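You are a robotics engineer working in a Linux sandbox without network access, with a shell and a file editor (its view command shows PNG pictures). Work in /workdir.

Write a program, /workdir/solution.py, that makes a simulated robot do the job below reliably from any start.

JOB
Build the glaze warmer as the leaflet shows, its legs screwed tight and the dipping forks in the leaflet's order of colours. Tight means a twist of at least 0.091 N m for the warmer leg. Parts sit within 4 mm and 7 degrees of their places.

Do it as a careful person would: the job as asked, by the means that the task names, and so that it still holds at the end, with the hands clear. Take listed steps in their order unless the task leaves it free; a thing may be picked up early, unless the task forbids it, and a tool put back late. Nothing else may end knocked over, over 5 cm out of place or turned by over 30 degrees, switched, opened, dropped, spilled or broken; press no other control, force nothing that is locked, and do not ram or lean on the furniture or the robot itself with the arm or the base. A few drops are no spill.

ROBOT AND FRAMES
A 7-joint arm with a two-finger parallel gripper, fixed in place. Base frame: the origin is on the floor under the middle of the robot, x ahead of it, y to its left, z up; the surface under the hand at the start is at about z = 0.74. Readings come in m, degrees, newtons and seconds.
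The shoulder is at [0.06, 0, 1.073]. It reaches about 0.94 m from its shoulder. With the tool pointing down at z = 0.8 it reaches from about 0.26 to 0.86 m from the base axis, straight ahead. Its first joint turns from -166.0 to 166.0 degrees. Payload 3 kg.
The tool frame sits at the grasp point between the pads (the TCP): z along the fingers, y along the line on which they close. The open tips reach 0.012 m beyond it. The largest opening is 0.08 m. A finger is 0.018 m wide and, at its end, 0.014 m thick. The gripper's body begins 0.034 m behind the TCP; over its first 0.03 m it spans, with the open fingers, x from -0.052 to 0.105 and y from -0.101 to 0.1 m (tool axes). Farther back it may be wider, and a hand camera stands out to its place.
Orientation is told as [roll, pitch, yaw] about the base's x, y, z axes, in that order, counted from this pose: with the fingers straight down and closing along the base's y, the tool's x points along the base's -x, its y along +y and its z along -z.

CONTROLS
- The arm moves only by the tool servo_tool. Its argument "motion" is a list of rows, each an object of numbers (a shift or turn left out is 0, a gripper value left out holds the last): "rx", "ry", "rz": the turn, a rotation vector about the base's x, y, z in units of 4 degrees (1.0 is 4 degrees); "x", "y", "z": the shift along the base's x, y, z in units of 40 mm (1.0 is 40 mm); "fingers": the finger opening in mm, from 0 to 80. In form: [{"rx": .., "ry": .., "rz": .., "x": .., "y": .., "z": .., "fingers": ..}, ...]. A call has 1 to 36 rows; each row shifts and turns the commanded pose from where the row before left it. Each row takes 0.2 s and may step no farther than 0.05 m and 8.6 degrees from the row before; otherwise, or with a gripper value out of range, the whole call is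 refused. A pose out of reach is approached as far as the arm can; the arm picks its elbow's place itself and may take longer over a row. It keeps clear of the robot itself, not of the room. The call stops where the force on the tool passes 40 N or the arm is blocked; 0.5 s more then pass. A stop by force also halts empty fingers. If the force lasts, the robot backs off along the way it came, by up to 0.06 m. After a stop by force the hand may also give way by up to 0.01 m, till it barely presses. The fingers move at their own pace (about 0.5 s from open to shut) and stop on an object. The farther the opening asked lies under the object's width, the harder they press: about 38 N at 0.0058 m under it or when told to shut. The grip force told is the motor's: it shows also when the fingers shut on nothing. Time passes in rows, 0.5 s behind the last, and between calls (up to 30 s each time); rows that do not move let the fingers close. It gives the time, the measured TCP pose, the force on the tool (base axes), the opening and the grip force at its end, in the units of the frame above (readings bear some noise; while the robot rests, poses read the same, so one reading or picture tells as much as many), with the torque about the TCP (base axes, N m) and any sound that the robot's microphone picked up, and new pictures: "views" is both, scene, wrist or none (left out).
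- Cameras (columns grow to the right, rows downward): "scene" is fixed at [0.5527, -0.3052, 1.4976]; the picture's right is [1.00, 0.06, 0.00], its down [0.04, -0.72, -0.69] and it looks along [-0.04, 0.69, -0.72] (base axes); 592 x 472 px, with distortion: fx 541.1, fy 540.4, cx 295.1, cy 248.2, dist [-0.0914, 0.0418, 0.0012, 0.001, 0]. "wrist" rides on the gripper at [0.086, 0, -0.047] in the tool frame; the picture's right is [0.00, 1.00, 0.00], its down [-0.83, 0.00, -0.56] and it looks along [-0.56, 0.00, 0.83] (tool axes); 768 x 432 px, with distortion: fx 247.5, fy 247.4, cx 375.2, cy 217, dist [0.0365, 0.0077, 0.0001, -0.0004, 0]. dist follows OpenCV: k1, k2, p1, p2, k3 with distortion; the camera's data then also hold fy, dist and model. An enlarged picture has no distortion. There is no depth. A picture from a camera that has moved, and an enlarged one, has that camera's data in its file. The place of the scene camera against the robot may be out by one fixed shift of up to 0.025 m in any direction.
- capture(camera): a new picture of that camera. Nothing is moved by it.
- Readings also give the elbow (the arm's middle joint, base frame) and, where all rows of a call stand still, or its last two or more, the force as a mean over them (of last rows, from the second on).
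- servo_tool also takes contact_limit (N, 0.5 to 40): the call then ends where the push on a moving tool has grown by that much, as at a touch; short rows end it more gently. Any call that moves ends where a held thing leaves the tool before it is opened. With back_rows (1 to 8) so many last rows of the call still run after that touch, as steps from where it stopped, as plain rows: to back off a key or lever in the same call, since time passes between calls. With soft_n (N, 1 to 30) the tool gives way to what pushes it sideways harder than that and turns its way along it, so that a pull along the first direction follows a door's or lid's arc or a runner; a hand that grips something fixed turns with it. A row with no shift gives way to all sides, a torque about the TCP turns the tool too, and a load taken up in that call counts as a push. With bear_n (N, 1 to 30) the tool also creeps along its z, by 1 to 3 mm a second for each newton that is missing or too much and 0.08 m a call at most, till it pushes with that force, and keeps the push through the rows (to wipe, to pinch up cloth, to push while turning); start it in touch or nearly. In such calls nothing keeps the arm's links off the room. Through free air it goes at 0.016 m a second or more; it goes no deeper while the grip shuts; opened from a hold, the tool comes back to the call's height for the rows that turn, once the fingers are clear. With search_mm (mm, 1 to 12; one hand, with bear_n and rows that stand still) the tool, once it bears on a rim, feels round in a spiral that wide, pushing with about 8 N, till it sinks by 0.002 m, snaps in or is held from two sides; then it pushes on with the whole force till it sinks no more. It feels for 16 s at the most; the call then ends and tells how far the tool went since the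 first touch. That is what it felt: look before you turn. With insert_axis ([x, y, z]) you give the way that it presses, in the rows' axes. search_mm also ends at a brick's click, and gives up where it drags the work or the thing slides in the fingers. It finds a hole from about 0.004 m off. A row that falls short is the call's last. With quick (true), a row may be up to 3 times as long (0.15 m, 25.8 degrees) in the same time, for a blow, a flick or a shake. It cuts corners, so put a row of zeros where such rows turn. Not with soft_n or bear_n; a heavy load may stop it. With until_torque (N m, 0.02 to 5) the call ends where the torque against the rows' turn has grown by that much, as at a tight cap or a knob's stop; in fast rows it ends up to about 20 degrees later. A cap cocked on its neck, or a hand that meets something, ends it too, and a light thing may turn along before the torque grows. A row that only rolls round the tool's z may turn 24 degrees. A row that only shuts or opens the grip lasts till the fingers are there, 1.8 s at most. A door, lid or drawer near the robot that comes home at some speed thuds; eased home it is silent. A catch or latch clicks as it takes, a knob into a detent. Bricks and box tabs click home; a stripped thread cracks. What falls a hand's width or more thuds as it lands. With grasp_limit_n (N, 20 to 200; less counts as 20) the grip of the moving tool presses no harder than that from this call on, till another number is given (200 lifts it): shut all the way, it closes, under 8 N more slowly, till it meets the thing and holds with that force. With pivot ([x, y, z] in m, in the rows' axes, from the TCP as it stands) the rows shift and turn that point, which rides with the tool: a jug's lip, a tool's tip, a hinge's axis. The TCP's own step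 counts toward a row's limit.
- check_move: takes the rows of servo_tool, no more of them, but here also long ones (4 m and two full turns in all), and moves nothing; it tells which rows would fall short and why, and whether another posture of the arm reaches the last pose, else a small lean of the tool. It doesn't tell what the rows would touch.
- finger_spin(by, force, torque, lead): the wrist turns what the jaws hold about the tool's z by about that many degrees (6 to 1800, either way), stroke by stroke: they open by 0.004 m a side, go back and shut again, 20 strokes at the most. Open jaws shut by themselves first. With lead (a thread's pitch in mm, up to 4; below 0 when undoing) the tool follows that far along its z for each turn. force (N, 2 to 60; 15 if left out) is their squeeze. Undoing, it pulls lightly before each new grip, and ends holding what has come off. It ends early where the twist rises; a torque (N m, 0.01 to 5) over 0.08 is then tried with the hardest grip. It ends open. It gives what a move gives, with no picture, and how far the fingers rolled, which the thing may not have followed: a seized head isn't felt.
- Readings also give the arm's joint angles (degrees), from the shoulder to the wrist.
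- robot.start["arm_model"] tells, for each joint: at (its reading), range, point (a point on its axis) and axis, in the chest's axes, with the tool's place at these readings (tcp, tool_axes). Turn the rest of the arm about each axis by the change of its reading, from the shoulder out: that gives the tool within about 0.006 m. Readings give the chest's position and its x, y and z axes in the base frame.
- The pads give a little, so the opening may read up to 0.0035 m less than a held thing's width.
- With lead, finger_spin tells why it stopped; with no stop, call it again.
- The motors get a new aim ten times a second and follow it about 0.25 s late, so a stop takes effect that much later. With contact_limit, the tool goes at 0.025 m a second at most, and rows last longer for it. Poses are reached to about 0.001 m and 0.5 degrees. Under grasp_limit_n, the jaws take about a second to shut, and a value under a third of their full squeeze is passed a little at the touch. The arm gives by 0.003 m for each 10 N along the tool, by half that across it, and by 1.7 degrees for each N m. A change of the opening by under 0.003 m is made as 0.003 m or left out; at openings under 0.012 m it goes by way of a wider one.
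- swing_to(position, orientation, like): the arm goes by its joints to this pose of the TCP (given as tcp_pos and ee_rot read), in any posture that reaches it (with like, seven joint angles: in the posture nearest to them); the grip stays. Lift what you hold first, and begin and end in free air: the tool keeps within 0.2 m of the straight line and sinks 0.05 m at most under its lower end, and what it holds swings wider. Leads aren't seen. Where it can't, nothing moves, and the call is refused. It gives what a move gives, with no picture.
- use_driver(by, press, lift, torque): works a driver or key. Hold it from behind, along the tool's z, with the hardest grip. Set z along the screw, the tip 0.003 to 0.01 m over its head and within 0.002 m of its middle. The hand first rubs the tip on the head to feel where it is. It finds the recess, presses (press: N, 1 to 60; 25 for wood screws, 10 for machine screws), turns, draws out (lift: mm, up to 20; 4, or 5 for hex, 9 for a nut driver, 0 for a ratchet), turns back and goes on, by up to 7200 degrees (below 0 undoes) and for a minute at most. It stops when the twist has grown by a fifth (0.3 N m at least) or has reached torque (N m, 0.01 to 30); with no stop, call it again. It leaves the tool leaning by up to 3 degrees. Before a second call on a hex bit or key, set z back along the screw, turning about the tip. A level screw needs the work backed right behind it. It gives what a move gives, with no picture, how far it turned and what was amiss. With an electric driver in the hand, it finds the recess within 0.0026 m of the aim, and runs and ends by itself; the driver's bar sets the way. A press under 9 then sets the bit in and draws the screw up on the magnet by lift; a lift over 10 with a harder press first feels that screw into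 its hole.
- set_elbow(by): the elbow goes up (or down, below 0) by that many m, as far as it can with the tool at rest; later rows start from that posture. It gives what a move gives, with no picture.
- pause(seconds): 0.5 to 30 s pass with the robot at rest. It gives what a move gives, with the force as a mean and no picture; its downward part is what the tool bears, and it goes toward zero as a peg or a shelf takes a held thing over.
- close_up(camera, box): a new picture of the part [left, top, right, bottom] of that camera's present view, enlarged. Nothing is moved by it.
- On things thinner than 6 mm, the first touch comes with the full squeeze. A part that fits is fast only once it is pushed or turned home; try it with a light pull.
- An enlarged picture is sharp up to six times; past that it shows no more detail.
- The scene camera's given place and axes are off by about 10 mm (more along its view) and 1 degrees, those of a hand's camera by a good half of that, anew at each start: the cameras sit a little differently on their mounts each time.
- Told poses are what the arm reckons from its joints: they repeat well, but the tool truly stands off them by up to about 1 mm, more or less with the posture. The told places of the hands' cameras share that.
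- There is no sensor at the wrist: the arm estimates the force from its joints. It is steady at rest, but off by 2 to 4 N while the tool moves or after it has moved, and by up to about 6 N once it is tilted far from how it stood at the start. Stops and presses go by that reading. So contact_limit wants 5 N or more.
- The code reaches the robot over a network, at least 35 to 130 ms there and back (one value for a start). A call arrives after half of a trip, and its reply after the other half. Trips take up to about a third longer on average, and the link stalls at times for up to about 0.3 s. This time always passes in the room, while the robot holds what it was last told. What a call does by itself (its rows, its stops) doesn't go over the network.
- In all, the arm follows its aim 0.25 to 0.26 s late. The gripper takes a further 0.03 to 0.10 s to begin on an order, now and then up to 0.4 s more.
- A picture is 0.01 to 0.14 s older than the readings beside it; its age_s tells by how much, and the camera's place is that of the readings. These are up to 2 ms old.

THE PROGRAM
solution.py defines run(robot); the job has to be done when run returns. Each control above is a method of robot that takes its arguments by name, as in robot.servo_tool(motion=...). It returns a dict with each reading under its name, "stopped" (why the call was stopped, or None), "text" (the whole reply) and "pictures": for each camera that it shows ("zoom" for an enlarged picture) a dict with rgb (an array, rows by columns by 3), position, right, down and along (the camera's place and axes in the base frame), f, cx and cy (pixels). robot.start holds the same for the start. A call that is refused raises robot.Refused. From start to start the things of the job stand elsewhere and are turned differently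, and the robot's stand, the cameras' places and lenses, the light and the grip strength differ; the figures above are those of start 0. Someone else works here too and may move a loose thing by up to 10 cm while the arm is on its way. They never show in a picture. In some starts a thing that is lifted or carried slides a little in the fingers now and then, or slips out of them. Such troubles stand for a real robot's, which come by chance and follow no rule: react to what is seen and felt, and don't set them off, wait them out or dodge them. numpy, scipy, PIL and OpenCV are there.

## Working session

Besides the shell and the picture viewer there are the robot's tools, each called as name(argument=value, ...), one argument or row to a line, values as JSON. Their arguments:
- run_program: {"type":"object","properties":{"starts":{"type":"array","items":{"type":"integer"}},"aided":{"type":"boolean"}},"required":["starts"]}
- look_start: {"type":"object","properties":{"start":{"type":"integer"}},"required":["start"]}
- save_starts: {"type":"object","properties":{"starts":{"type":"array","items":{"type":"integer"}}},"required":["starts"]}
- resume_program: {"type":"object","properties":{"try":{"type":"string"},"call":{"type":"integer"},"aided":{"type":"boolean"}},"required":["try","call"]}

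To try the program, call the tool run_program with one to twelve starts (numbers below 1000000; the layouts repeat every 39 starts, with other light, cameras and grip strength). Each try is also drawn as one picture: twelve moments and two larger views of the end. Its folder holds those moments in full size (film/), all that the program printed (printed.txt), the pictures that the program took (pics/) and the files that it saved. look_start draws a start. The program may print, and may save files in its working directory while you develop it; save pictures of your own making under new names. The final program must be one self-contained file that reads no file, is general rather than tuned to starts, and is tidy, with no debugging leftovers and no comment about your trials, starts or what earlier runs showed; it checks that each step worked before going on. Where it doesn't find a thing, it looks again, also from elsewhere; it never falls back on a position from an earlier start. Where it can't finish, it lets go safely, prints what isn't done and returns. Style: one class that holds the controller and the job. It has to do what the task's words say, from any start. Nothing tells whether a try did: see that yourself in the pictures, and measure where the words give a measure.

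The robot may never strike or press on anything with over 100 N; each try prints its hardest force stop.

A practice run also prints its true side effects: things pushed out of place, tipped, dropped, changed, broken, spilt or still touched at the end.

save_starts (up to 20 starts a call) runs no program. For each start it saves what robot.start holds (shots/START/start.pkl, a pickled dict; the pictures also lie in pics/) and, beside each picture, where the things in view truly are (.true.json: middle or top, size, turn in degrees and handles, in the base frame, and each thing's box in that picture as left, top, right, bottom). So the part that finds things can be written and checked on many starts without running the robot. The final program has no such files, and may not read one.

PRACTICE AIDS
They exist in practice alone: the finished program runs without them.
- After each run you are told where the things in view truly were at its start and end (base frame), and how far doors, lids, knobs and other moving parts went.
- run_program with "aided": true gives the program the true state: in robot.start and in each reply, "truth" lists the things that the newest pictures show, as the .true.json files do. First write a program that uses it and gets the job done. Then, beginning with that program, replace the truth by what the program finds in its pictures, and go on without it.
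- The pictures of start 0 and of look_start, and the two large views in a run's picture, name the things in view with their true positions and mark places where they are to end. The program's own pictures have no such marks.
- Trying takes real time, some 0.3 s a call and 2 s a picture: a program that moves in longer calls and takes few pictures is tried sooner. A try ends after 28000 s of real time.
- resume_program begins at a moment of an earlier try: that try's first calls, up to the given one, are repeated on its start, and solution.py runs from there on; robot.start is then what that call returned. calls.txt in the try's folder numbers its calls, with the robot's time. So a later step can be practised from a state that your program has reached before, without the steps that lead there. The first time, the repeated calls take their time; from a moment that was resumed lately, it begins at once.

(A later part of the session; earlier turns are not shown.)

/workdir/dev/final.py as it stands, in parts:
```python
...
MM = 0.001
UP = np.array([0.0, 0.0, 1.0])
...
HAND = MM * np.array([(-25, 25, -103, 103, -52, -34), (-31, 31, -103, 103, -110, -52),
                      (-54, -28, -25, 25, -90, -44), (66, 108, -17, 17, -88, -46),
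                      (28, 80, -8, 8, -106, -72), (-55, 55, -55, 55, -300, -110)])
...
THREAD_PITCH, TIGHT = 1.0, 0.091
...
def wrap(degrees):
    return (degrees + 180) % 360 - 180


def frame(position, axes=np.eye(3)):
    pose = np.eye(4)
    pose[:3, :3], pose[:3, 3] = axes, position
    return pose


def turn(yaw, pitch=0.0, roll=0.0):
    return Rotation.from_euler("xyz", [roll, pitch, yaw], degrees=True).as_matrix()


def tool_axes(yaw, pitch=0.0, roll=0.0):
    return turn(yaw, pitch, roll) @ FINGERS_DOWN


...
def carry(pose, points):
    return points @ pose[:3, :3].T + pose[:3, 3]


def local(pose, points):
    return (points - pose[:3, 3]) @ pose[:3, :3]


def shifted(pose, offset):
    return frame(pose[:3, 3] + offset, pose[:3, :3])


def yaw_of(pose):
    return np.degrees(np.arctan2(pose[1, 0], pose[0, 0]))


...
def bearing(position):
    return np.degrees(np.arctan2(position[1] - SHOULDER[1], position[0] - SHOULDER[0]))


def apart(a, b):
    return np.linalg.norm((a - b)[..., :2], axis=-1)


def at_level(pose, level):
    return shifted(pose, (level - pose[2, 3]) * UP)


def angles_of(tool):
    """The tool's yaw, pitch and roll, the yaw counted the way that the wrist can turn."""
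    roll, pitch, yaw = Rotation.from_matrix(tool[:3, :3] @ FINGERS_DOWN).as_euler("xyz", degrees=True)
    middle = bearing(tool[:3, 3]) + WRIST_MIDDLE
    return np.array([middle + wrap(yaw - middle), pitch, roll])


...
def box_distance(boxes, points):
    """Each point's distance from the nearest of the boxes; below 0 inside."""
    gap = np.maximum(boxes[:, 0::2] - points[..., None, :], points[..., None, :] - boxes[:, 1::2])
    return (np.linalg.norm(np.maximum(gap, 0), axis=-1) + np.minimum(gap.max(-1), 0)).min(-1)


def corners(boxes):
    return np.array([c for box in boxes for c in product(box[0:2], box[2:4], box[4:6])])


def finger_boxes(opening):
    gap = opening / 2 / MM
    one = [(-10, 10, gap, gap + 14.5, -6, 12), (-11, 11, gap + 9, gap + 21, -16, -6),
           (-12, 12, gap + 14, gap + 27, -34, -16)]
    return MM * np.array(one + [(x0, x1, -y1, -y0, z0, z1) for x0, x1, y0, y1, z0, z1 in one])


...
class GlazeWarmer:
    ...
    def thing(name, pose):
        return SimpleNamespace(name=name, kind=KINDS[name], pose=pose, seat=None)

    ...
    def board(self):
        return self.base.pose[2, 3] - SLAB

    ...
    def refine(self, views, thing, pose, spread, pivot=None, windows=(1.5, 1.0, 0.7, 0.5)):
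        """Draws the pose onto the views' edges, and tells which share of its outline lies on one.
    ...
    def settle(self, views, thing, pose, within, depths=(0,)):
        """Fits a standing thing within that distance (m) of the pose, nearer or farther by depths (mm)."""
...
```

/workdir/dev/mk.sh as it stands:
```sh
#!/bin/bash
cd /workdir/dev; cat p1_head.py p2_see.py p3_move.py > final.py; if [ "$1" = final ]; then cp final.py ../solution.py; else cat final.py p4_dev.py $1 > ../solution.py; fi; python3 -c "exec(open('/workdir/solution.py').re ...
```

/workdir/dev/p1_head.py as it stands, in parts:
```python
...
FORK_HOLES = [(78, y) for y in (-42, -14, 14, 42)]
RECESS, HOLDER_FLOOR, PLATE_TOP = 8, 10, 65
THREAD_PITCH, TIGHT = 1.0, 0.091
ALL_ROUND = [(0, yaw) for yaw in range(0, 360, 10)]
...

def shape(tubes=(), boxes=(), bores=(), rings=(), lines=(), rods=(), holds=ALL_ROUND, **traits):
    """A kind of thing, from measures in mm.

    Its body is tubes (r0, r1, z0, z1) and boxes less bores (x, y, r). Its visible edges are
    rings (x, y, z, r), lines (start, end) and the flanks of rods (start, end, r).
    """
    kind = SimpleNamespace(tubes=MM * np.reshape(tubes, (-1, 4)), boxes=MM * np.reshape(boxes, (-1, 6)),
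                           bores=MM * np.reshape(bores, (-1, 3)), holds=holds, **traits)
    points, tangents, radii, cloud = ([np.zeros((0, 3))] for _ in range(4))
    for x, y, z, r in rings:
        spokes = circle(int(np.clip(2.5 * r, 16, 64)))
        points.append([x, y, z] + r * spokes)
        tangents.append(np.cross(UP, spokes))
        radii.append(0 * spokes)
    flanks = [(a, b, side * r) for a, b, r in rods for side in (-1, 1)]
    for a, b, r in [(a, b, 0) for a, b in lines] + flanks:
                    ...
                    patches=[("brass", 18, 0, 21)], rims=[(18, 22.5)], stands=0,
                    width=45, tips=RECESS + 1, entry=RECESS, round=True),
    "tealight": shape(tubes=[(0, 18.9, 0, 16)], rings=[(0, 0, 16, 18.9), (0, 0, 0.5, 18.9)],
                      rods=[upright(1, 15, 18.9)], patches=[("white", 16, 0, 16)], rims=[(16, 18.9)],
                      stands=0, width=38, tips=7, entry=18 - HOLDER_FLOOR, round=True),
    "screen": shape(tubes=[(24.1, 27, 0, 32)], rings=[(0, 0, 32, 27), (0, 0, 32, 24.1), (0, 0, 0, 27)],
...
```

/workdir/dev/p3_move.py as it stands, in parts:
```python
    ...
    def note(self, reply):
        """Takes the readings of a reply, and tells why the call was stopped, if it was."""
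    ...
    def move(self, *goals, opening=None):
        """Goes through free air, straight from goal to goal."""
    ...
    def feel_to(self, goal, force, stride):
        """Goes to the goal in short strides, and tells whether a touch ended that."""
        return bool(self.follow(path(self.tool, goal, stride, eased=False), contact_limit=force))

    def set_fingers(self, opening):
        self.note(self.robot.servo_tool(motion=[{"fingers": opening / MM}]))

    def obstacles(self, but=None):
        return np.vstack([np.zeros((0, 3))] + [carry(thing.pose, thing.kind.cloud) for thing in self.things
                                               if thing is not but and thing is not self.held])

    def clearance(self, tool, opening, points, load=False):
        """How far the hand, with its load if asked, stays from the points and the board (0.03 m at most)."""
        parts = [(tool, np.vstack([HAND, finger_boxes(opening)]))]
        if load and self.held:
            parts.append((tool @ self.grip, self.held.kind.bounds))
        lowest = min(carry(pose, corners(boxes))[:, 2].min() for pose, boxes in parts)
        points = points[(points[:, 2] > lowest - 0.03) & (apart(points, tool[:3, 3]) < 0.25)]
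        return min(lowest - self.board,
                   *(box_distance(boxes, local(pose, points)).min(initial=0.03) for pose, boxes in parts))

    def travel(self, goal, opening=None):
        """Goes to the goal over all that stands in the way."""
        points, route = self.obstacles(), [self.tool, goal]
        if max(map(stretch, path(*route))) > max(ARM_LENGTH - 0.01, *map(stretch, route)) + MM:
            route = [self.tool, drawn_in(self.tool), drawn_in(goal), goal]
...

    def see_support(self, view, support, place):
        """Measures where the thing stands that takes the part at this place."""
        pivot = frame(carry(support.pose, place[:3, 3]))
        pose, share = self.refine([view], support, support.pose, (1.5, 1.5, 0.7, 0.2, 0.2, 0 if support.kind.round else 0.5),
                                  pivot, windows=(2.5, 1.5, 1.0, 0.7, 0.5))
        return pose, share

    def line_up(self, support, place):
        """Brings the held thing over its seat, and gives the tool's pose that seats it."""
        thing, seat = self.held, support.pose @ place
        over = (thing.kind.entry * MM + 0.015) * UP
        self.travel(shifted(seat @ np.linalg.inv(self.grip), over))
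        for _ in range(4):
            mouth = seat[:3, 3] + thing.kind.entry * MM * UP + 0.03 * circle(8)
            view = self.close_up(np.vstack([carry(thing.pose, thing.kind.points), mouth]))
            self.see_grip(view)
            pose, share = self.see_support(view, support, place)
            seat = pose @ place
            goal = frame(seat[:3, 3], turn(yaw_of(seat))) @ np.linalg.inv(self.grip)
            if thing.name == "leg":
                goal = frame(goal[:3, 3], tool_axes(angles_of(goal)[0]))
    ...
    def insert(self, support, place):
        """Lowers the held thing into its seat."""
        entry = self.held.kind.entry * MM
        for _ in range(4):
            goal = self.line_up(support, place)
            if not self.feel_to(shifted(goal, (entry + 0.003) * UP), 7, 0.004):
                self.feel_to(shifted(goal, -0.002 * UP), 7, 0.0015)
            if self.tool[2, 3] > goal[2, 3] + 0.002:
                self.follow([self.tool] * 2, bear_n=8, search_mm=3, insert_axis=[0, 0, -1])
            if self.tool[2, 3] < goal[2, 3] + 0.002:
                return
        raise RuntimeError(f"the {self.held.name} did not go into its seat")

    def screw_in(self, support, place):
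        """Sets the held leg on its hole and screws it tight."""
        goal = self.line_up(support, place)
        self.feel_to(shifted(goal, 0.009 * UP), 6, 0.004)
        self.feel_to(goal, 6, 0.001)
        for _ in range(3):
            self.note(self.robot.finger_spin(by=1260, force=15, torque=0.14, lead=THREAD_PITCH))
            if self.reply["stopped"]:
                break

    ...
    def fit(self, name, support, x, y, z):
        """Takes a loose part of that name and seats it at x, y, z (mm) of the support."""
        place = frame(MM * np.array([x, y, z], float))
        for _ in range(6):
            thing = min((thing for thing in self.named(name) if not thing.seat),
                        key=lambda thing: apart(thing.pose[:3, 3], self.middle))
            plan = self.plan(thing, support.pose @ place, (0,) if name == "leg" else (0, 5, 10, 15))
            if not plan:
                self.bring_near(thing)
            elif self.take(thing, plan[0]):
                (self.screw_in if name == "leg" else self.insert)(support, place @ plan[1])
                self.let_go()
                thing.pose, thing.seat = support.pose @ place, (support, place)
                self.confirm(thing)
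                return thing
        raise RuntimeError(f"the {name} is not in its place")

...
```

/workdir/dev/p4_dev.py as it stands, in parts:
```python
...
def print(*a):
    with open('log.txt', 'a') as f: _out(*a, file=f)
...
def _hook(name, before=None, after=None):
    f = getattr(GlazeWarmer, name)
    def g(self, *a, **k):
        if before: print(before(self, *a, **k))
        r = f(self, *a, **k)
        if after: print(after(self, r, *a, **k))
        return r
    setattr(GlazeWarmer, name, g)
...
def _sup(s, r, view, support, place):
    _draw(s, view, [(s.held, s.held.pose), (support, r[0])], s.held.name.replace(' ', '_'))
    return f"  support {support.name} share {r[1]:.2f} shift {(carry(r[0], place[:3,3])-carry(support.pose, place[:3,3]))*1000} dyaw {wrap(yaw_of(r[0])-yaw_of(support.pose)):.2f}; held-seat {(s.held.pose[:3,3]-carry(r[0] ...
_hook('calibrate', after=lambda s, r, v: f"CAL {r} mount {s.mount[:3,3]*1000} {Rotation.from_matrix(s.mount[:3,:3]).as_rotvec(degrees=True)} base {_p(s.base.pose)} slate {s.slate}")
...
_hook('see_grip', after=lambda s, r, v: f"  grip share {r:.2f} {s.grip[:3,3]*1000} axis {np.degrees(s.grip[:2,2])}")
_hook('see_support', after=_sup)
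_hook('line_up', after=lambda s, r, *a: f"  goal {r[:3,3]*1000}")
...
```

```bash
cd /workdir/dev; python3 - <<'E'
import re
s=open('p3_move.py').read()
def rep(a,b):
    global s
    assert a in s, a
    s=s.replace(a,b)
def method(name,new):
    global s
    m=re.search(r'    def '+name+r'\(.*?(?=\n    def |\n    @|\n    # ----|\n\n\ndef )',s,re.S); assert m,name
    s=s[:m.start()]+new.strip('\n')+'\n'+s[m.end():]
method('clearance','''
    def clearance(self, tool, opening, points, load=False):
        """How far the hand stays from the points that it reaches down to (0.03 m at most).

        With load, the held thing counts too, and so does the height over lower points and the board.
        """
        parts = [(tool, np.vstack([HAND, finger_boxes(opening)]))]
        if load and self.held:
            parts.append((tool @ self.grip, self.held.kind.bounds))
        lowest = min(carry(pose, corners(boxes))[:, 2].min() for pose, boxes in parts)
        points = points[(points[:, 2] > lowest - (0.03 if load else 0.5 * MM)) & (apart(points, tool[:3, 3]) < 0.25)]
        room = min(box_distance(boxes, local(pose, points)).min(initial=0.03) for pose, boxes in parts)
        return min(room, lowest - self.board) if load or lowest < self.board + 0.002 else room
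''')
method('see_support','''
    def see_support(self, view, support, place):
        """Measures where the thing stands that takes a part at this place; gives that and the fit's share."""
        pivot, pose = frame(carry(support.pose, place[:3, 3])), support.pose
        spread = (1.5, 1.5, 0.7, 0.2, 0.2, 0 if support.kind.round else 0.5)
        for within in (0.005, 0.02):
            pose, share = self.refine([view], support, pose, spread, pivot, windows=(2.5, 1.5, 1.0, 0.7, 0.5))
            if share > 0.7:
                self.shift(support, at_level(frame(pose[:3, 3], turn(yaw_of(pose))), support.pose[2, 3]))
                break
            pose = self.settle([view], support, support.pose, within)[0]
        return pose, share

    def shift(self, thing, pose):
        """Notes a thing's new pose, and that of all that sits on it."""
        change, thing.pose = pose @ np.linalg.inv(thing.pose), pose
        for other in self.things:
            if other.seat and other.seat[0] is thing:
                self.shift(other, change @ other.pose)
''')
method('screw_in','''
    def free_sweep(self):
        """The yaw at which to start a stroke round the held leg, and the stroke's angle."""
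        place, points = self.tool[:3, 3] - 0.004 * UP, self.obstacles()
        yaws = bearing(place) + np.arange(-70, 171, 10)
        free = [self.clearance(frame(place, tool_axes(yaw)), 0.026, points) > 0.004 for yaw in yaws]
        sweeps = [(yaws[last], 10 * (last - first)) for last in range(len(yaws))
                  for first in range(max(0, last - 15), last) if all(free[first:last + 1])]
        if not sweeps:
            raise RuntimeError("there is no room to turn the leg")
        return max(sweeps, key=lambda sweep: (sweep[1], -abs(sweep[0] - angles_of(self.tool)[0])))

    def screw_in(self, support, place):
        """Sets the held leg in its hole and screws it tight."""
        goal = self.line_up(support, place)
        self.feel_to(shifted(goal, 0.009 * UP), 6, 0.004)
        self.feel_to(goal, 6, 0.001)
        start, stroke = self.free_sweep()
        leg, self.held = self.held, None
        for turned in range(0, 1600, stroke):
            if not turned:
                self.set_fingers(0.025)
            self.move(frame(self.tool[:3, 3], tool_axes(start)))
            if self.note(self.robot.finger_spin(by=stroke, force=15, torque=0.135, lead=THREAD_PITCH)):
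                break
        self.held = leg
''')
rep('''            if not turned:
                self.set_fingers(0.025)
            self.move(frame(self.tool[:3, 3], tool_axes(start)))
''','''            if turned:
                self.move(frame(self.tool[:3, 3], tool_axes(start)))
''')
rep('''        goal = self.line_up(support, place)
        self.feel_to(shifted(goal, 0.009 * UP), 6, 0.004)
        self.feel_to(goal, 6, 0.001)
        start, stroke = self.free_sweep()
''','''        seated = support.pose @ place @ np.linalg.inv(self.grip)
        start, stroke = self.free_sweep(seated[:3, 3])
        goal = self.line_up(support, place @ frame([0, 0, 0], turn(start - angles_of(seated)[0])))
        self.feel_to(shifted(goal, 0.009 * UP), 6, 0.004)
        self.feel_to(goal, 6, 0.001)
''')
rep('''    def free_sweep(self):
        """The yaw at which to start a stroke round the held leg, and the stroke's angle."""
        place, points = self.tool[:3, 3] - 0.004 * UP, self.obstacles()
        yaws = bearing(place) + np.arange(-70, 171, 10)
''','''    def free_sweep(self, place):
        """The yaw at which to start a stroke with the tool at this place, and the stroke's angle."""
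        yaws, points = bearing(place) + np.arange(-70, 171, 10), self.obstacles()
''')
open('p3_move.py','w').write(s)
s=open('p4_dev.py').read()
rep("_hook('see_support', after=_sup)","""_hook('see_support', before=lambda s, v, sup, pl: setattr(s, '_old', sup.pose) or '', after=_sup)""")
rep("carry(support.pose, place[:3,3]))*1000} dyaw {wrap(yaw_of(r[0])-yaw_of(support.pose)):.2f}","carry(s._old, place[:3,3]))*1000} dyaw {wrap(yaw_of(r[0])-yaw_of(s._old)):.2f}")
rep("        if before: print(before(self, *a, **k))","        if before:\n            t = before(self, *a, **k)\n            if t: print(t)")
open('p4_dev.py','w').write(s)
E
./mk.sh; cat > lg.sh <<'E'
#!/bin/bash
# lg.sh dir [from-pattern] : condensed log
grep -v '^   #.*close_up' /workdir/runs/$1/log.txt | sed -n "/${2:-FIT leg}/,\$p" | grep -v '#.* {} ->.*w[0-9.]*$' | grep -v "TEXT mean force.*strokes: 1$" | sed 's/STOP stopped in row \([0-9]*\): the force on the tool changed.*/TOUCH\1/; s/ T\[[^]]*\]//; s/servo_tool/sv/; s/contact_limit/cl/; s/  */ /g' | grep -v 'finger_spin.*w[0-9.]*$' | cut -c1-${3:-200}
E
chmod +x lg.sh
```

```text
1169 ../solution.py
```

run_program(
  starts=[0,9],
)

```text
start 0: the program ran to its end; ended at 711 s after 229 calls; force stops 0; side effects: none; picture: runs/013_start0/film.png
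truly, at the start (base frame, m): warmer base middle [0.499, 0.315, 0.758], turned -45.0 degrees; candle holder middle [0.382, 0.467, 0.759], turned -45.0 degrees; tealight middle [0.247, 0.596, 0.758], turned 162.0 degrees; wind screen middle [0.304, 0.683, 0.766], turned 21.0 degrees; top plate middle [0.419, 0.593, 0.766], turned -45.0 degrees; glaze pot middle [0.795, 0.229, 0.775], turned -35.0 degrees; glaze pot lid middle [0.651, 0.349, 0.765], turned 73.0 degrees; dip cup middle [0.652, 0.195, 0.767], turned -74.0 degrees; dip cup middle [0.746, 0.124, 0.767], turned -45.0 degrees; blue dipping fork middle [0.666, 0.069, 0.811], turned -45.0 degrees; green dipping fork middle [0.603, 0.133, 0.811], turned -45.0 degrees; yellow dipping fork middle [0.698, 0.037, 0.811], turned -45.0 degrees; pink dipping fork middle [0.635, 0.101, 0.811], turned -45.0 degrees; warmer leg middle [0.221, 0.514, 0.798], turned -45.0 degrees; warmer leg middle [0.253, 0.483, 0.798], turned -45.0 degrees; warmer leg middle [0.285, 0.451, 0.798], turned -45.0 degrees
truly, at the end (base frame, m): warmer base middle [0.497, 0.313, 0.758], turned -45.0 degrees; candle holder middle [0.458, 0.352, 0.768], turned -120.0 degrees; tealight middle [0.27, 0.583, 0.758], turned 163.0 degrees; wind screen middle [0.304, 0.683, 0.766], turned 21.0 degrees; top plate middle [0.419, 0.592, 0.766], turned -45.0 degrees; glaze pot middle [0.795, 0.229, 0.775], turned -35.0 degrees; glaze pot lid middle [0.651, 0.349, 0.765], turned 73.0 degrees; dip cup middle [0.652, 0.195, 0.767], turned -74.0 degrees; dip cup middle [0.746, 0.124, 0.767], turned -45.0 degrees; blue dipping fork middle [0.666, 0.069, 0.811], turned -45.0 degrees; green dipping fork middle [0.603, 0.132, 0.811], turned -45.0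 degrees; yellow dipping fork middle [0.698, 0.037, 0.811], turned -45.0 degrees; pink dipping fork middle [0.635, 0.101, 0.811], turned -45.0 degrees; warmer leg middle [0.519, 0.352, 0.799], turned 7.0 degrees; warmer leg middle [0.458, 0.291, 0.799], turned -11.0 degrees; warmer leg middle [0.458, 0.413, 0.799], turned -2.0 degrees
EXC RuntimeError('the tealight is not in its place')

start 9: the program ran to its end; ended at 752 s after 233 calls; force stops 0; side effects: none; picture: runs/013_start9/film.png
truly, at the start (base frame, m): warmer base middle [0.472, 0.415, 0.758], turned 135.0 degrees; candle holder middle [0.257, 0.753, 0.759], turned -45.0 degrees; tealight middle [0.32, 0.803, 0.758], turned 130.0 degrees; wind screen middle [0.308, 0.684, 0.766], turned -12.0 degrees; top plate middle [0.421, 0.739, 0.766], turned -47.0 degrees; glaze pot middle [0.822, 0.351, 0.775], turned 36.0 degrees; glaze pot lid middle [0.59, 0.583, 0.765], turned 140.0 degrees; dip cup middle [0.675, 0.326, 0.767], turned -47.0 degrees; dip cup middle [0.734, 0.261, 0.767], turned -47.0 degrees; blue dipping fork middle [0.653, 0.208, 0.811], turned -47.0 degrees; green dipping fork middle [0.591, 0.274, 0.811], turned -47.0 degrees; yellow dipping fork middle [0.684, 0.176, 0.811], turned -47.0 degrees; pink dipping fork middle [0.622, 0.241, 0.811], turned -47.0 degrees; warmer leg middle [0.221, 0.667, 0.798], turned -47.0 degrees; warmer leg middle [0.252, 0.634, 0.798], turned -47.0 degrees; warmer leg middle [0.283, 0.601, 0.798], turned -47.0 degrees
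truly, at the end (base frame, m): warmer base middle [0.472, 0.414, 0.758], turned 134.0 degrees; candle holder middle [0.51, 0.374, 0.768], turned -171.0 degrees; tealight middle [0.38, 0.613, 0.758], turned 150.0 degrees; wind screen middle [0.308, 0.684, 0.766], turned -12.0 degrees; top plate middle [0.421, 0.739, 0.766], turned -47.0 degrees; glaze pot middle [0.822, 0.351, 0.775], turned 36.0 degrees; glaze pot lid middle [0.59, 0.583, 0.765], turned 140.0 degrees; dip cup middle [0.675, 0.325, 0.767], turned -47.0 degrees; dip cup middle [0.734, 0.261, 0.767], turned -47.0 degrees; blue dipping fork middle [0.653, 0.208, 0.811], turned -47.0 degrees; green dipping fork middle [0.592, 0.274, 0.811], turned -47.0 degrees; yellow dipping fork middle [0.684, 0.176, 0.811], turned -47.0 degrees; pink dipping fork middle [0.622, 0.241, 0.811], turned -47.0 degrees; warmer leg middle [0.45, 0.375, 0.799], turned -3.0 degrees; warmer leg middle [0.511, 0.435, 0.799], turned -5.0 degrees; warmer leg middle [0.51, 0.313, 0.799], turned 70.0 degrees
EXC RuntimeError('the tealight is not in its place')
```

```bash
cd /workdir; dev/lg.sh 013_start0 "FIT holder"
```

```text
FIT holder real 256s
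 plan holder pick [120. 0. 0.] put [45.22 0. 0. ]
 take holder at [381.9 464.8 749.2] yaw 0.0 lean 0.0
 settle holder share 0.96 shift [-1.18 1.48 -0.17]
 #146 t604 sv 5 {'cl': 8} -> [380.8 465.9 770.5] [-0.1, -0.2, 120.1] F[0.9, 0.9, -0.6] w55.2
 took True grip [-0.24 -0. 21.65]
 grip share 0.99 [ 1.16 0.71 21.8 ] axis [-0.22 0.04]
 support base share 1.00 shift [ 0.19 -0.09 0.02] dyaw -0.09; held-seat [-0.57 0.32 22.85] lean 0.17
 goal [459.07 351.58 779.15]
 #151 t613 sv 3 {'cl': 7} -> [458.6 351.3 790.6] [0.2, -0.2, 45.1] F[1.9, 0.9, -2.4] w43.8
 #152 t616 sv 9 {'cl': 7} -> [459.4 351.4 779.8] [0.0, -0.2, 45.1] F[0.0, -1.1, 2.5] w43.8
 CONFIRM holder share 0.98 off [ 0.21 -0.21 1.09] lean 0.3 dyaw -0.0
FIT tealight real 267s
 plan tealight None
!!bring_near tealight from [246.7 594.9 747.1] yaw 0.0 lean 0.0
 plan tealight pick [70. 0. 0.] put [70. 0. 0.]
 take tealight at [246.7 594.9 747.1] yaw 0.0 lean 0.0
 settle tealight share 1.00 shift [0.58 1.38 1.5 ]
 #160 t627 sv 5 {'cl': 8} -> [247.1 596.7 767.8] [-0.3, -0.1, 70.1] F[1.9, -0.1, 0.8] w47.7
 took True grip [ 0.36 -0. 19.33]
 grip share 0.97 [-1. 1.2 19.82] axis [-2.17 -0.28]
 #166 t635 sv 11 {'cl': 6} -> [270.6 582. 767.4] [-0.2, -2.4, 70.0] F[0.5, 1.2, -1.3] w36.1 TOUCH11
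 plan tealight None
!!bring_near tealight from [270.2 584.1 749.3] yaw -0.1 lean 0.0
 plan tealight pick [69.89 0. 0. ] put [69.89 0. 0. ]
 take tealight at [270.2 584.1 749.3] yaw -0.1 lean 0.0
 settle tealight share 0.99 shift [-0.66 -1.87 -0.43]
 #173 t642 sv 5 {'cl': 8} -> [269.7 582.4 768.2] [0.4, -0.2, 70.0] F[0.2, 0.5, -0.5] w48.2
 took True grip [ 0.16 -0. 19.19]
 grip share 1.00 [ 0.1 1.11 18.62] axis [-0.73 0.16]
 #179 t650 sv 11 {'cl': 6} -> [271.2 582.6 768. ] [0.1, -0.8, 70.1] F[-1.6, 1.3, 0.6] w36.1 TOUCH10
 plan tealight None
!!bring_near tealight from [270.2 583.1 749.3] yaw -0.1 lean 0.0
 plan tealight pick [69.89 0. 0. ] put [69.89 0. 0. ]
 take tealight at [270.2 583.1 749.3] yaw -0.1 lean 0.0
 settle tealight share 1.00 shift [ 0.06 -0.28 -0.61]
 #185 t657 sv 5 {'cl': 8} -> [271.3 582.2 767.4] [0.2, 0.1, 70.0] F[-0.2, 0.2, -1.6] w48.2
 took True grip [-0.42 -0. 18.38]
 grip share 0.96 [-0.41 0.67 17.66] axis [-0.52 0.21]
 #191 t665 sv 11 {'cl': 6} -> [269.7 582.6 767. ] [0.0, -0.6, 70.0] F[1.0, 0.7, 0.9] w36.1 TOUCH10
 plan tealight None
!!bring_near tealight from [269.3 583.4 749.3] yaw -0.1 lean 0.0
 plan tealight pick [69.89 0. 0. ] put [69.89 0. 0. ]
 take tealight at [269.3 583.4 749.3] yaw -0.1 lean 0.0
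 settle tealight share 1.00 shift [ 0.06 0.01 -0.48]
 #197 t672 sv 5 {'cl': 8} -> [269.3 583.6 767.7] [0.2, 0.1, 70.0] F[0.8, 1.4, -1.1] w48.2
 took True grip [ 0.16 -0. 18.64]
 grip share 1.00 [ 0.06 1.07 18.54] axis [-0.52 0.14]
 #203 t680 sv 11 {'cl': 6} -> [270.8 583. 767.8] [-0.1, -0.6, 69.6] F[0.3, 0.2, 0.0] w36.1 TOUCH9
 plan tealight None
!!bring_near tealight from [269.9 583.5 749.3] yaw -0.1 lean 0.0
 plan tealight pick [69.89 0. 0. ] put [69.89 0. 0. ]
 take tealight at [269.9 583.5 749.3] yaw -0.1 lean 0.0
 settle tealight share 1.00 shift [-0.01 0. -0.56]
 #209 t686 sv 5 {'cl': 8} -> [269.4 583.2 767.2] [-0.3, -0.1, 69.6] F[0.4, 0.1, -1.3] w48.2
 took True grip [-0.42 -0. 18.42]
 grip share 0.98 [-0.5 1.18 18.18] axis [-0.74 -0.31]
 #215 t694 sv 11 {'cl': 6} -> [270.5 583. 767.2] [-0.1, -0.5, 69.6] F[-0.6, 0.1, 1.4] w36.1 TOUCH10
 plan tealight None
!!bring_near tealight from [269.7 584. 749.3] yaw -0.1 lean 0.0
 plan tealight pick [69.89 0. 0. ] put [69.89 0. 0. ]
 take tealight at [269.7 584. 749.3] yaw -0.1 lean 0.0
 settle tealight share 1.00 shift [ 0.12 -0.11 -0.69]
 #221 t701 sv 5 {'cl': 8} -> [270.3 583.5 766.7] [0.1, 0.1, 70.1] F[0.7, 0.3, -0.2] w48.2
 took True grip [-0.29 -0. 18.05]
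 grip share 0.98 [-0.2 0.93 17.41] axis [-0.65 -0.12]
 #227 t708 sv 11 {'cl': 6} -> [270.9 583. 766.9] [0.0, -0.5, 70.0] F[1.6, 1.2, 0.4] w36.1 TOUCH9
Traceback (most recent call last):
 File "solution.py", line 1167, in run
 try: _run(_Spy(robot))
 ~~~~^^^^^^^^^^^^^
 File "solution.py", line 1103, in run
 GlazeWarmer(robot).build()
 ~~~~~~~~~~~~~~~~~~~~~~~~^^
 File "solution.py", line 1090, in build
 self.fit("tealight", self.base, 0, 0, HOLDER_FLOOR - RECESS)
 ~~~~~~~~^^^^^^^^^^^^^^^^^^^^^^^^^^^^^^^^^^^^^^^^^^^^^^^^^^^^
 File "solution.py", line 1134, in g
 r = f(self, *a, **k)
 File "solution.py", line 1077, in fit
 raise RuntimeError(f"the {name} is not in its place")
RuntimeError: the tealight is not in its place

END real 304s
```

```bash
cd /workdir; for s in 0 9; do grep -E "^CAL|grip share|took|CONFIRM|support|rose|FIT leg" runs/013_start$s/log.txt | head -38 | sed 's/ T\[[^]]*\]//' | grep -v finger_spin | cut -c1-170; done; dev/lg.sh 013_start9 "FIT holder" | head -34
```

```text
CAL True mount [-3.73  5.35 -2.81] [-0.21 -0.32  0.05] base [458.8 352.2 765.3] yaw -45.0 lean 0.0 slate [111.6 115.1 119.8]
FIT leg real 36s
  took True grip [-0.42 -0.   62.22]
  grip share 1.00 [-0.94  0.46 62.23] axis [-0.24  0.43]
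  support base share 1.00 shift [0.1  0.87 0.11] dyaw -0.02; held-seat [-0.55 -1.43 21.22] lean 0.72
      TEXT mean force: [0.26, 1.99, -0.47] | fingers rolled: 12.0 | strokes: 2 | stopped: the twist at the wrist rose to the torque asked for
  CONFIRM leg share 0.98 off [-0.55  0.03 -0.42] lean 0.3 dyaw 0.0
FIT leg real 92s
  took True grip [-0.32 -0.   62.21]
  grip share 1.00 [-1.   -0.34 62.75] axis [-0.2   0.67]
  support base share 1.00 shift [-0.75 -0.08 -0.19] dyaw 0.16; held-seat [ 0.39  0.62 20.61] lean 0.68
      TEXT mean force: [0.09, -0.38, -1.46] | fingers rolled: 12.0 | strokes: 2 | stopped: the twist at the wrist rose to the torque asked for
  CONFIRM leg share 0.98 off [-0.06 -0.41 -0.39] lean 0.4 dyaw 0.0
FIT leg real 147s
  took True grip [-0.25 -0.   61.98]
  grip share 0.83 [-0.63  0.68 62.31] axis [-0.02 -0.18]
  support base share 0.97 shift [-0.53 -0.66  0.03] dyaw 0.17; held-seat [-1.58  1.16 20.62] lean 0.49
  grip share 1.00 [-1.04  0.05 62.3 ] axis [-0.13  0.7 ]
  support base share 0.97 shift [0.06 0.28 0.03] dyaw 0.01; held-seat [ 0.84 -0.02 21.14] lean 0.70
      TEXT mean force: [0.8, 0.79, -0.72] | fingers rolled: 12.0 | strokes: 2 | stopped: the twist at the wrist rose to the torque asked for
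  CONFIRM leg share 1.00 off [-0.29 -0.5  -0.07] lean 0.4 dyaw 0.0
FIT leg real 205s
  took True grip [-0.25 -0.   63.01]
  grip share 1.00 [-0.65  0.31 62.46] axis [-0.06  0.76]
  support base share 0.98 shift [-0.03 -1.59  0.24] dyaw -0.07; held-seat [-0.74  2.57 20.56] lean 0.87
  grip share 0.98 [-1.41  0.19 63.15] axis [-0.2   0.82]
  support base share 0.99 shift [-0.02  0.23 -0.14] dyaw -0.05; held-seat [ 0.44 -0.15 20.75] lean 0.97
      TEXT mean force: [1.06, 0.76, -2.15] | fingers rolled: 27.0 | strokes: 2 | stopped: the twist at the wrist rose to the torque asked for
  CONFIRM leg share 0.98 off [-0.33 -0.03 -0.52] lean 0.4 dyaw 0.0
  took True grip [-0.24 -0.   21.65]
  grip share 0.99 [ 1.16  0.71 21.8 ] axis [-0.22  0.04]
  support base share 1.00 shift [ 0.19 -0.09  0.02] dyaw -0.09; held-seat [-0.57  0.32 22.85] lean 0.17
  CONFIRM holder share 0.98 off [ 0.21 -0.21  1.09] lean 0.3 dyaw -0.0
  took True grip [ 0.36 -0.   19.33]
CAL True mount [ 4.15 -0.5  -9.84] [-0.85 -0.17 -0.23] base [509.9 376.3 764.8] yaw 134.4 lean 0.0 slate [ 88.5  100.12 105.62]
FIT leg real 35s
  took True grip [ 0.23 -0.   62.2 ]
  grip share 0.98 [ 0.5  -0.4  61.52] axis [0.02 0.13]
  support base share 0.95 shift [0.2  0.08 0.17] dyaw 0.01; held-seat [ 0.09  0.24 21.82] lean 0.35
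      TEXT mean force: [2.03, -0.4, 0.63] | fingers rolled: 22.0 | strokes: 2 | stopped: the twist at the wrist rose to the torque asked for
  CONFIRM leg share 0.98 off [-0.65 -0.66 -0.37] lean 0.1 dyaw -0.0
FIT leg real 95s
  took True grip [-0.31 -0.   61.47]
  grip share 1.00 [ 0.58 -0.84 60.85] axis [0.09 0.05]
  support base share 1.00 shift [ 0.3  -0.76 -0.06] dyaw -0.24; held-seat [-0.03  2.59 21.41] lean 0.38
  grip share 1.00 [ 0.88 -0.77 60.97] axis [0.08 0.09]
  support base share 1.00 shift [-0.   -0.12 -0.4 ] dyaw -0.01; held-seat [ 0.89 -0.68 21.12] lean 0.28
      TEXT mean force: [0.32, -1.06, 1.15] | fingers rolled: 65.0 | strokes: 3 | stopped: the twist at the wrist rose to the torque asked for
  CONFIRM leg share 0.98 off [-0.8   0.21 -0.35] lean 0.1 dyaw -0.0
FIT leg real 162s
  took True grip [ 0.1  -0.   61.83]
  grip share 1.00 [-0.57  0.55 61.2 ] axis [-0.31 -0.07]
  support base share 0.98 shift [-1.11 -0.04 -0.17] dyaw 0.01; held-seat [ 1.19  0.24 22.26] lean 0.44
      TEXT mean force: [1.63, -0.61, -1.78] | fingers rolled: 12.0 | strokes: 2 | stopped: the twist at the wrist rose to the torque asked for
  CONFIRM leg share 1.00 off [-0.51  0.77 -0.98] lean 0.1 dyaw 0.0
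FIT leg real 223s
  took True grip [ 0.74 -0.   62.34]
  grip share 1.00 [ 0.41 -0.69 62.02] axis [0.07 1.23]
  support base share 0.92 shift [ 0.16 -0.61 -0.21] dyaw -0.01; held-seat [-0.25  0.75 22.09] lean 1.13
      TEXT mean force: [0.9, -1.46, 0.8] | fingers rolled: 12.0 | strokes: 2 | stopped: the twist at the wrist rose to the torque asked for
  CONFIRM leg share 1.00 off [-0.77  0.5  -1.03] lean 0.1 dyaw 0.0
  took True grip [-0.61 -0.   20.3 ]
  grip share 0.98 [ 1.21  0.59 20.58] axis [ 0.4  -0.27]
  support base share 1.00 shift [ 0.01  0.66 -0.02] dyaw -0.04; held-seat [-0.07  0.95 23.23] lean 0.50
  CONFIRM holder share 0.91 off [ 0.04 -0.07  0.68] lean 0.2 dyaw 0.0
  took True grip [ 7.61 -0.   20.89]
  grip share 0.95 [ 4.91  1.51 20.57] axis [-20.89  -0.16]
  took True grip [-0.21  0.   18.89]
FIT holder real 273s
 plan holder pick [80. 0. 0.] put [-45.84 0. 0. ]
 take holder at [257.2 753.8 748. ] yaw 0.0 lean 0.0
 settle holder share 0.95 shift [-1.05 -0.28 0.3 ]
 #150 t634 sv 5 {'cl': 8} -> [256.6 752.8 768.8] [-0.2, -0.1, 79.8] F[-1.1, -1.4, 2.1] w55.3
 took True grip [-0.61 -0. 20.3 ]
 grip share 0.98 [ 1.21 0.59 20.58] axis [ 0.4 -0.27]
 support base share 1.00 shift [ 0.01 0.66 -0.02] dyaw -0.04; held-seat [-0.07 0.95 23.23] lean 0.50
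 goal [510.27 374.35 777.37]
 #155 t646 sv 4 {'cl': 7} -> [509.8 375. 788.4] [-0.3, -0.1, -46.3] F[0.6, -1.6, 0.4] w44.5
 #156 t649 sv 9 {'cl': 7} -> [510.4 373.8 778.1] [0.0, 0.0, -46.2] F[-1.1, -1.4, 0.2] w44.5 TOUCH9
 CONFIRM holder share 0.91 off [ 0.04 -0.07 0.68] lean 0.2 dyaw 0.0
FIT tealight real 284s
 plan tealight None
!!bring_near tealight from [320.1 804.3 746.9] yaw 0.0 lean 0.0
 plan tealight pick [ 40. -20. 0.] put [ 60. -20. 0.]
 take tealight at [320.1 804.3 746.9] yaw 0.0 lean 0.0
 settle tealight share 0.96 shift [-0.4 0.51 0.92]
 #164 t662 sv 4 {'cl': 8} -> [318.8 805. 769.7] [0.0, -19.9, 39.7] F[0.1, 1.4, 0.8] w47.4
 took True grip [ 7.61 -0. 20.89]
 grip share 0.95 [ 4.91 1.51 20.57] axis [-20.89 -0.16]
 #170 t672 sv 11 {'cl': 6} -> [379.3 611.8 768.9] [-0.1, -21.5, 59.4] F[-1.8, -0.3, 0.5] w36.2 TOUCH11
 plan tealight None
!!bring_near tealight from [379.5 615.1 748.8] yaw 19.7 lean 0.0
 plan tealight pick [59.73 0. 0. ] put [59.73 0. 0. ]
 take tealight at [379.5 615.1 748.8] yaw 19.7 lean 0.0
 settle tealight share 0.99 shift [-1.14 -1.7 -0.6 ]
 #176 t682 sv 5 {'cl': 8} -> [379. 612.8 767.1] [0.2, -0.2, 59.7] F[-0.6, 0.2, 0.1] w48.3
 took True grip [-0.21 0. 18.89]
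 grip share 0.98 [-0.13 1.32 18.8 ] axis [ 0.17 -0.07]
 #182 t689 sv 11 {'cl': 6} -> [380.5 614.1 767. ] [-0.1, 0.2, 59.7] F[-0.1, -1.1, 2.1] w36.0 TOUCH9
 plan tealight None
!!bring_near tealight from [379.4 614.8 748.8] yaw 19.7 lean 0.0
 plan tealight pick [59.73 0. 0. ] put [59.73 0. 0. ]
```

```bash
cd /workdir/dev; cat > ed.py <<'E'
import re
class F:
    def __init__(s,p): s.p='/workdir/dev/'+p; s.s=open(s.p).read()
    def __enter__(s): return s
    def __exit__(s,t,*a):
        if t is None: open(s.p,'w').write(s.s)
    def rep(s,a,b,n=1):
        assert s.s.count(a)>=1 and (n==0 or s.s.count(a)==n),(s.s.count(a),a)
        s.s=s.s.replace(a,b)
    def method(s,name,new):
        m=re.search(r'    def '+name+r'\(.*?(?=\n    def |\n    @|\n    # ----|\n\n\ndef |\Z)',s.s,re.S); assert m,name
        s.s=s.s[:m.start()]+(new.strip('\n')+'\n' if new.strip() else '')+s.s[m.end()+(0 if new.strip() else 1):]
    def func(s,name,new):
        m=re.search(r'^def '+name+r'\(.*?(?=\n\n\n|\Z)',s.s,re.S|re.M); assert m,name
        s.s=s.s[:m.start()]+new.strip('\n')+s.s[m.end():]
E
python3 - <<'E'
from ed import F
with F('p1_head.py') as f:
    f.rep('RECESS, HOLDER_FLOOR, PLATE_TOP = 8, 10, 65','RECESS, HOLDER_FLOOR, PLATE_TOP = 7, 10, 65')
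    f.rep('holds=ALL_ROUND, **traits','holds=ALL_ROUND, drop=0, **traits')
    f.rep('holds=holds, **traits','holds=holds, drop=drop, **traits')
    f.rep('tips=7, entry=18 - HOLDER_FLOOR, round=True','tips=7, entry=16 - HOLDER_FLOOR, drop=2, round=True')
    f.rep('tips=RECESS + 1, entry=RECESS','tips=RECESS + 1.5, entry=RECESS')
with F('p3_move.py') as f:
    f.rep('''            plan = self.plan(thing, support.pose @ place, (0,)''','''            loosed = shifted(place, thing.kind.drop * MM * UP)
            plan = self.plan(thing, support.pose @ loosed, (0,)''')
    f.rep('(support, place @ plan[1])','(support, loosed @ plan[1])')
E
./mk.sh
```

```text
1170 ../solution.py
```

run_program(
  starts=[0,1,2,3],
)

```text
start 0: the program ran to its end; ended at 660 s after 179 calls; force stops 0; side effects: none; picture: runs/014_start0/film.png
truly, at the start (base frame, m): warmer base middle [0.499, 0.315, 0.758], turned -45.0 degrees; candle holder middle [0.382, 0.467, 0.759], turned -45.0 degrees; tealight middle [0.247, 0.596, 0.758], turned 162.0 degrees; wind screen middle [0.304, 0.683, 0.766], turned 21.0 degrees; top plate middle [0.419, 0.593, 0.766], turned -45.0 degrees; glaze pot middle [0.795, 0.229, 0.775], turned -35.0 degrees; glaze pot lid middle [0.651, 0.349, 0.765], turned 73.0 degrees; dip cup middle [0.652, 0.195, 0.767], turned -74.0 degrees; dip cup middle [0.746, 0.124, 0.767], turned -45.0 degrees; blue dipping fork middle [0.666, 0.069, 0.811], turned -45.0 degrees; green dipping fork middle [0.603, 0.133, 0.811], turned -45.0 degrees; yellow dipping fork middle [0.698, 0.037, 0.811], turned -45.0 degrees; pink dipping fork middle [0.635, 0.101, 0.811], turned -45.0 degrees; warmer leg middle [0.221, 0.514, 0.798], turned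 -45.0 degrees; warmer leg middle [0.253, 0.483, 0.798], turned -45.0 degrees; warmer leg middle [0.285, 0.451, 0.798], turned -45.0 degrees
truly, at the end (base frame, m): warmer base middle [0.497, 0.313, 0.758], turned -45.0 degrees; candle holder middle [0.458, 0.351, 0.768], turned 20.0 degrees; tealight middle [0.458, 0.352, 0.777], turned 138.0 degrees; wind screen middle [0.459, 0.352, 0.782], turned -4.0 degrees; top plate middle [0.419, 0.592, 0.766], turned -45.0 degrees; glaze pot middle [0.795, 0.229, 0.775], turned -35.0 degrees; glaze pot lid middle [0.651, 0.349, 0.765], turned 73.0 degrees; dip cup middle [0.652, 0.195, 0.767], turned -73.0 degrees; dip cup middle [0.746, 0.124, 0.767], turned -45.0 degrees; blue dipping fork middle [0.667, 0.069, 0.811], turned -45.0 degrees; green dipping fork middle [0.603, 0.133, 0.811], turned -45.0 degrees; yellow dipping fork middle [0.698, 0.037, 0.811], turned -45.0 degrees; pink dipping fork middle [0.635, 0.101, 0.811], turned -45.0 degrees; warmer leg middle [0.519, 0.352, 0.799], turned 9.0 degrees; warmer leg middle [0.459, 0.291, 0.799], turned -12.0 degrees; warmer leg middle [0.458, 0.413, 0.799], turned -2.0 degrees
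EXC RuntimeError("the plate can't be reached")

start 1: the program ran to its end; ended at 642 s after 177 calls; force stops 0; side effects: none; picture: runs/014_start1/film.png
truly, at the start (base frame, m): warmer base middle [0.481, 0.389, 0.758], turned 132.0 degrees; candle holder middle [0.296, 0.723, 0.759], turned 1.0 degrees; tealight middle [0.305, 0.616, 0.758], turned -64.0 degrees; wind screen middle [0.234, 0.668, 0.766], turned -147.0 degrees; top plate middle [0.419, 0.663, 0.766], turned -45.0 degrees; glaze pot middle [0.748, 0.37, 0.775], turned -53.0 degrees; glaze pot lid middle [0.614, 0.506, 0.765], turned -70.0 degrees; dip cup middle [0.674, 0.244, 0.767], turned -121.0 degrees; dip cup middle [0.844, 0.228, 0.767], turned 160.0 degrees; blue dipping fork middle [0.666, 0.14, 0.811], turned -45.0 degrees; green dipping fork middle [0.603, 0.203, 0.811], turned -45.0 degrees; yellow dipping fork middle [0.698, 0.108, 0.811], turned -45.0 degrees; pink dipping fork middle [0.635, 0.171, 0.811], turned -45.0 degrees; warmer leg middle [0.221, 0.585, 0.798], turned -45.0 degrees; warmer leg middle [0.253, 0.553, 0.798], turned -45.0 degrees; warmer leg middle [0.285, 0.521, 0.798], turned -45.0 degrees
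truly, at the end (base frame, m): warmer base middle [0.479, 0.387, 0.758], turned 132.0 degrees; candle holder middle [0.516, 0.345, 0.768], turned -47.0 degrees; tealight middle [0.516, 0.345, 0.777], turned -112.0 degrees; wind screen middle [0.516, 0.346, 0.782], turned 175.0 degrees; top plate middle [0.419, 0.663, 0.766], turned -45.0 degrees; glaze pot middle [0.748, 0.37, 0.775], turned -53.0 degrees; glaze pot lid middle [0.615, 0.505, 0.765], turned -70.0 degrees; dip cup middle [0.674, 0.244, 0.767], turned -121.0 degrees; dip cup middle [0.844, 0.228, 0.767], turned 160.0 degrees; yellow dipping fork middle [0.698, 0.108, 0.811], turned -45.0 degrees; warmer leg middle [0.455, 0.349, 0.799], turned 13.0 degrees; warmer leg middle [0.519, 0.407, 0.799], turned -7.0 degrees; warmer leg middle [0.513, 0.285, 0.799], turned -17.0 degrees; warmer leg middle [0.577, 0.343, 0.799], turned -15.0 degrees; beech work board middle [0.537, 0.424, 0.745], turned -45.0 degrees; fork block middle [0.651, 0.155, 0.781], turned -45.0 degrees
EXC RuntimeError("the plate can't be reached")

start 2: the program ran to its end; ended at 640 s after 181 calls; force stops 0; side effects: none; picture: runs/014_start2/film.png
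truly, at the start (base frame, m): warmer base middle [0.53, 0.343, 0.758], turned -48.0 degrees; candle holder middle [0.402, 0.51, 0.759], turned 125.0 degrees; tealight middle [0.368, 0.558, 0.758], turned -48.0 degrees; wind screen middle [0.33, 0.683, 0.766], turned 26.0 degrees; top plate middle [0.463, 0.624, 0.766], turned -48.0 degrees; glaze pot middle [0.816, 0.248, 0.775], turned 55.0 degrees; glaze pot lid middle [0.606, 0.472, 0.765], turned 146.0 degrees; dip cup middle [0.671, 0.21, 0.767], turned -28.0 degrees; dip cup middle [0.826, 0.117, 0.767], turned -45.0 degrees; blue dipping fork middle [0.687, 0.089, 0.811], turned -48.0 degrees; green dipping fork middle [0.626, 0.156, 0.811], turned -48.0 degrees; yellow dipping fork middle [0.717, 0.056, 0.811], turned -48.0 degrees; pink dipping fork middle [0.656, 0.123, 0.811], turned -48.0 degrees; warmer leg middle [0.262, 0.555, 0.798], turned -48.0 degrees; warmer leg middle [0.293, 0.522, 0.798], turned -48.0 degrees; warmer leg middle [0.323, 0.489, 0.798], turned -48.0 degrees
truly, at the end (base frame, m): warmer base middle [0.53, 0.341, 0.758], turned -48.0 degrees; candle holder middle [0.493, 0.381, 0.768], turned 82.0 degrees; tealight middle [0.492, 0.381, 0.777], turned -65.0 degrees; wind screen middle [0.492, 0.382, 0.782], turned -12.0 degrees; top plate middle [0.463, 0.624, 0.766], turned -48.0 degrees; glaze pot middle [0.816, 0.248, 0.775], turned 55.0 degrees; glaze pot lid middle [0.606, 0.472, 0.765], turned 146.0 degrees; dip cup middle [0.671, 0.209, 0.767], turned -28.0 degrees; dip cup middle [0.826, 0.117, 0.767], turned -45.0 degrees; blue dipping fork middle [0.687, 0.089, 0.811], turned -48.0 degrees; yellow dipping fork middle [0.717, 0.056, 0.811], turned -48.0 degrees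; pink dipping fork middle [0.657, 0.123, 0.811], turned -48.0 degrees; warmer leg middle [0.554, 0.379, 0.799], turned 4.0 degrees; warmer leg middle [0.49, 0.321, 0.799], turned -16.0 degrees; warmer leg middle [0.496, 0.443, 0.799], turned -5.0 degrees; warmer leg middle [0.432, 0.385, 0.799], turned -8.0 degrees
EXC RuntimeError("the plate can't be reached")

start 3: the program ran to its end; ended at 646 s after 179 calls; force stops 0; side effects: none; picture: runs/014_start3/film.png
truly, at the start (base frame, m): warmer base middle [0.534, 0.35, 0.758], turned -45.0 degrees; candle holder middle [0.383, 0.549, 0.759], turned -11.0 degrees; tealight middle [0.322, 0.588, 0.758], turned -36.0 degrees; wind screen middle [0.343, 0.719, 0.766], turned -73.0 degrees; top plate middle [0.454, 0.628, 0.766], turned -45.0 degrees; glaze pot middle [0.838, 0.251, 0.775], turned -45.0 degrees; glaze pot lid middle [0.655, 0.464, 0.765], turned 66.0 degrees; dip cup middle [0.689, 0.238, 0.767], turned -102.0 degrees; dip cup middle [0.781, 0.159, 0.767], turned -45.0 degrees; blue dipping fork middle [0.702, 0.104, 0.811], turned -45.0 degrees; green dipping fork middle [0.638, 0.168, 0.811], turned -45.0 degrees; yellow dipping fork middle [0.734, 0.072, 0.811], turned -45.0 degrees; pink dipping fork middle [0.67, 0.136, 0.811], turned -45.0 degrees; warmer leg middle [0.256, 0.55, 0.798], turned -45.0 degrees; warmer leg middle [0.288, 0.518, 0.798], turned -45.0 degrees; warmer leg middle [0.32, 0.486, 0.798], turned -45.0 degrees
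truly, at the end (base frame, m): warmer base middle [0.533, 0.349, 0.758], turned -45.0 degrees; candle holder middle [0.494, 0.388, 0.768], turned 4.0 degrees; tealight middle [0.494, 0.387, 0.777], turned -60.0 degrees; wind screen middle [0.495, 0.389, 0.782], turned -98.0 degrees; top plate middle [0.454, 0.628, 0.766], turned -45.0 degrees; glaze pot middle [0.838, 0.251, 0.775], turned -45.0 degrees; glaze pot lid middle [0.655, 0.464, 0.765], turned 66.0 degrees; dip cup middle [0.69, 0.238, 0.767], turned -102.0 degrees; dip cup middle [0.781, 0.159, 0.767], turned -45.0 degrees; blue dipping fork middle [0.702, 0.104, 0.811], turned -45.0 degrees; green dipping fork middle [0.638, 0.168, 0.811], turned -45.0 degrees; yellow dipping fork middle [0.734, 0.072, 0.811], turned -45.0 degrees; pink dipping fork middle [0.67, 0.136, 0.811], turned -45.0 degrees; warmer leg middle [0.555, 0.388, 0.799], turned 9.0 degrees; warmer leg middle [0.495, 0.327, 0.799], turned -12.0 degrees; warmer leg middle [0.494, 0.449, 0.799], turned -2.0 degrees
EXC RuntimeError("the plate can't be reached")
```

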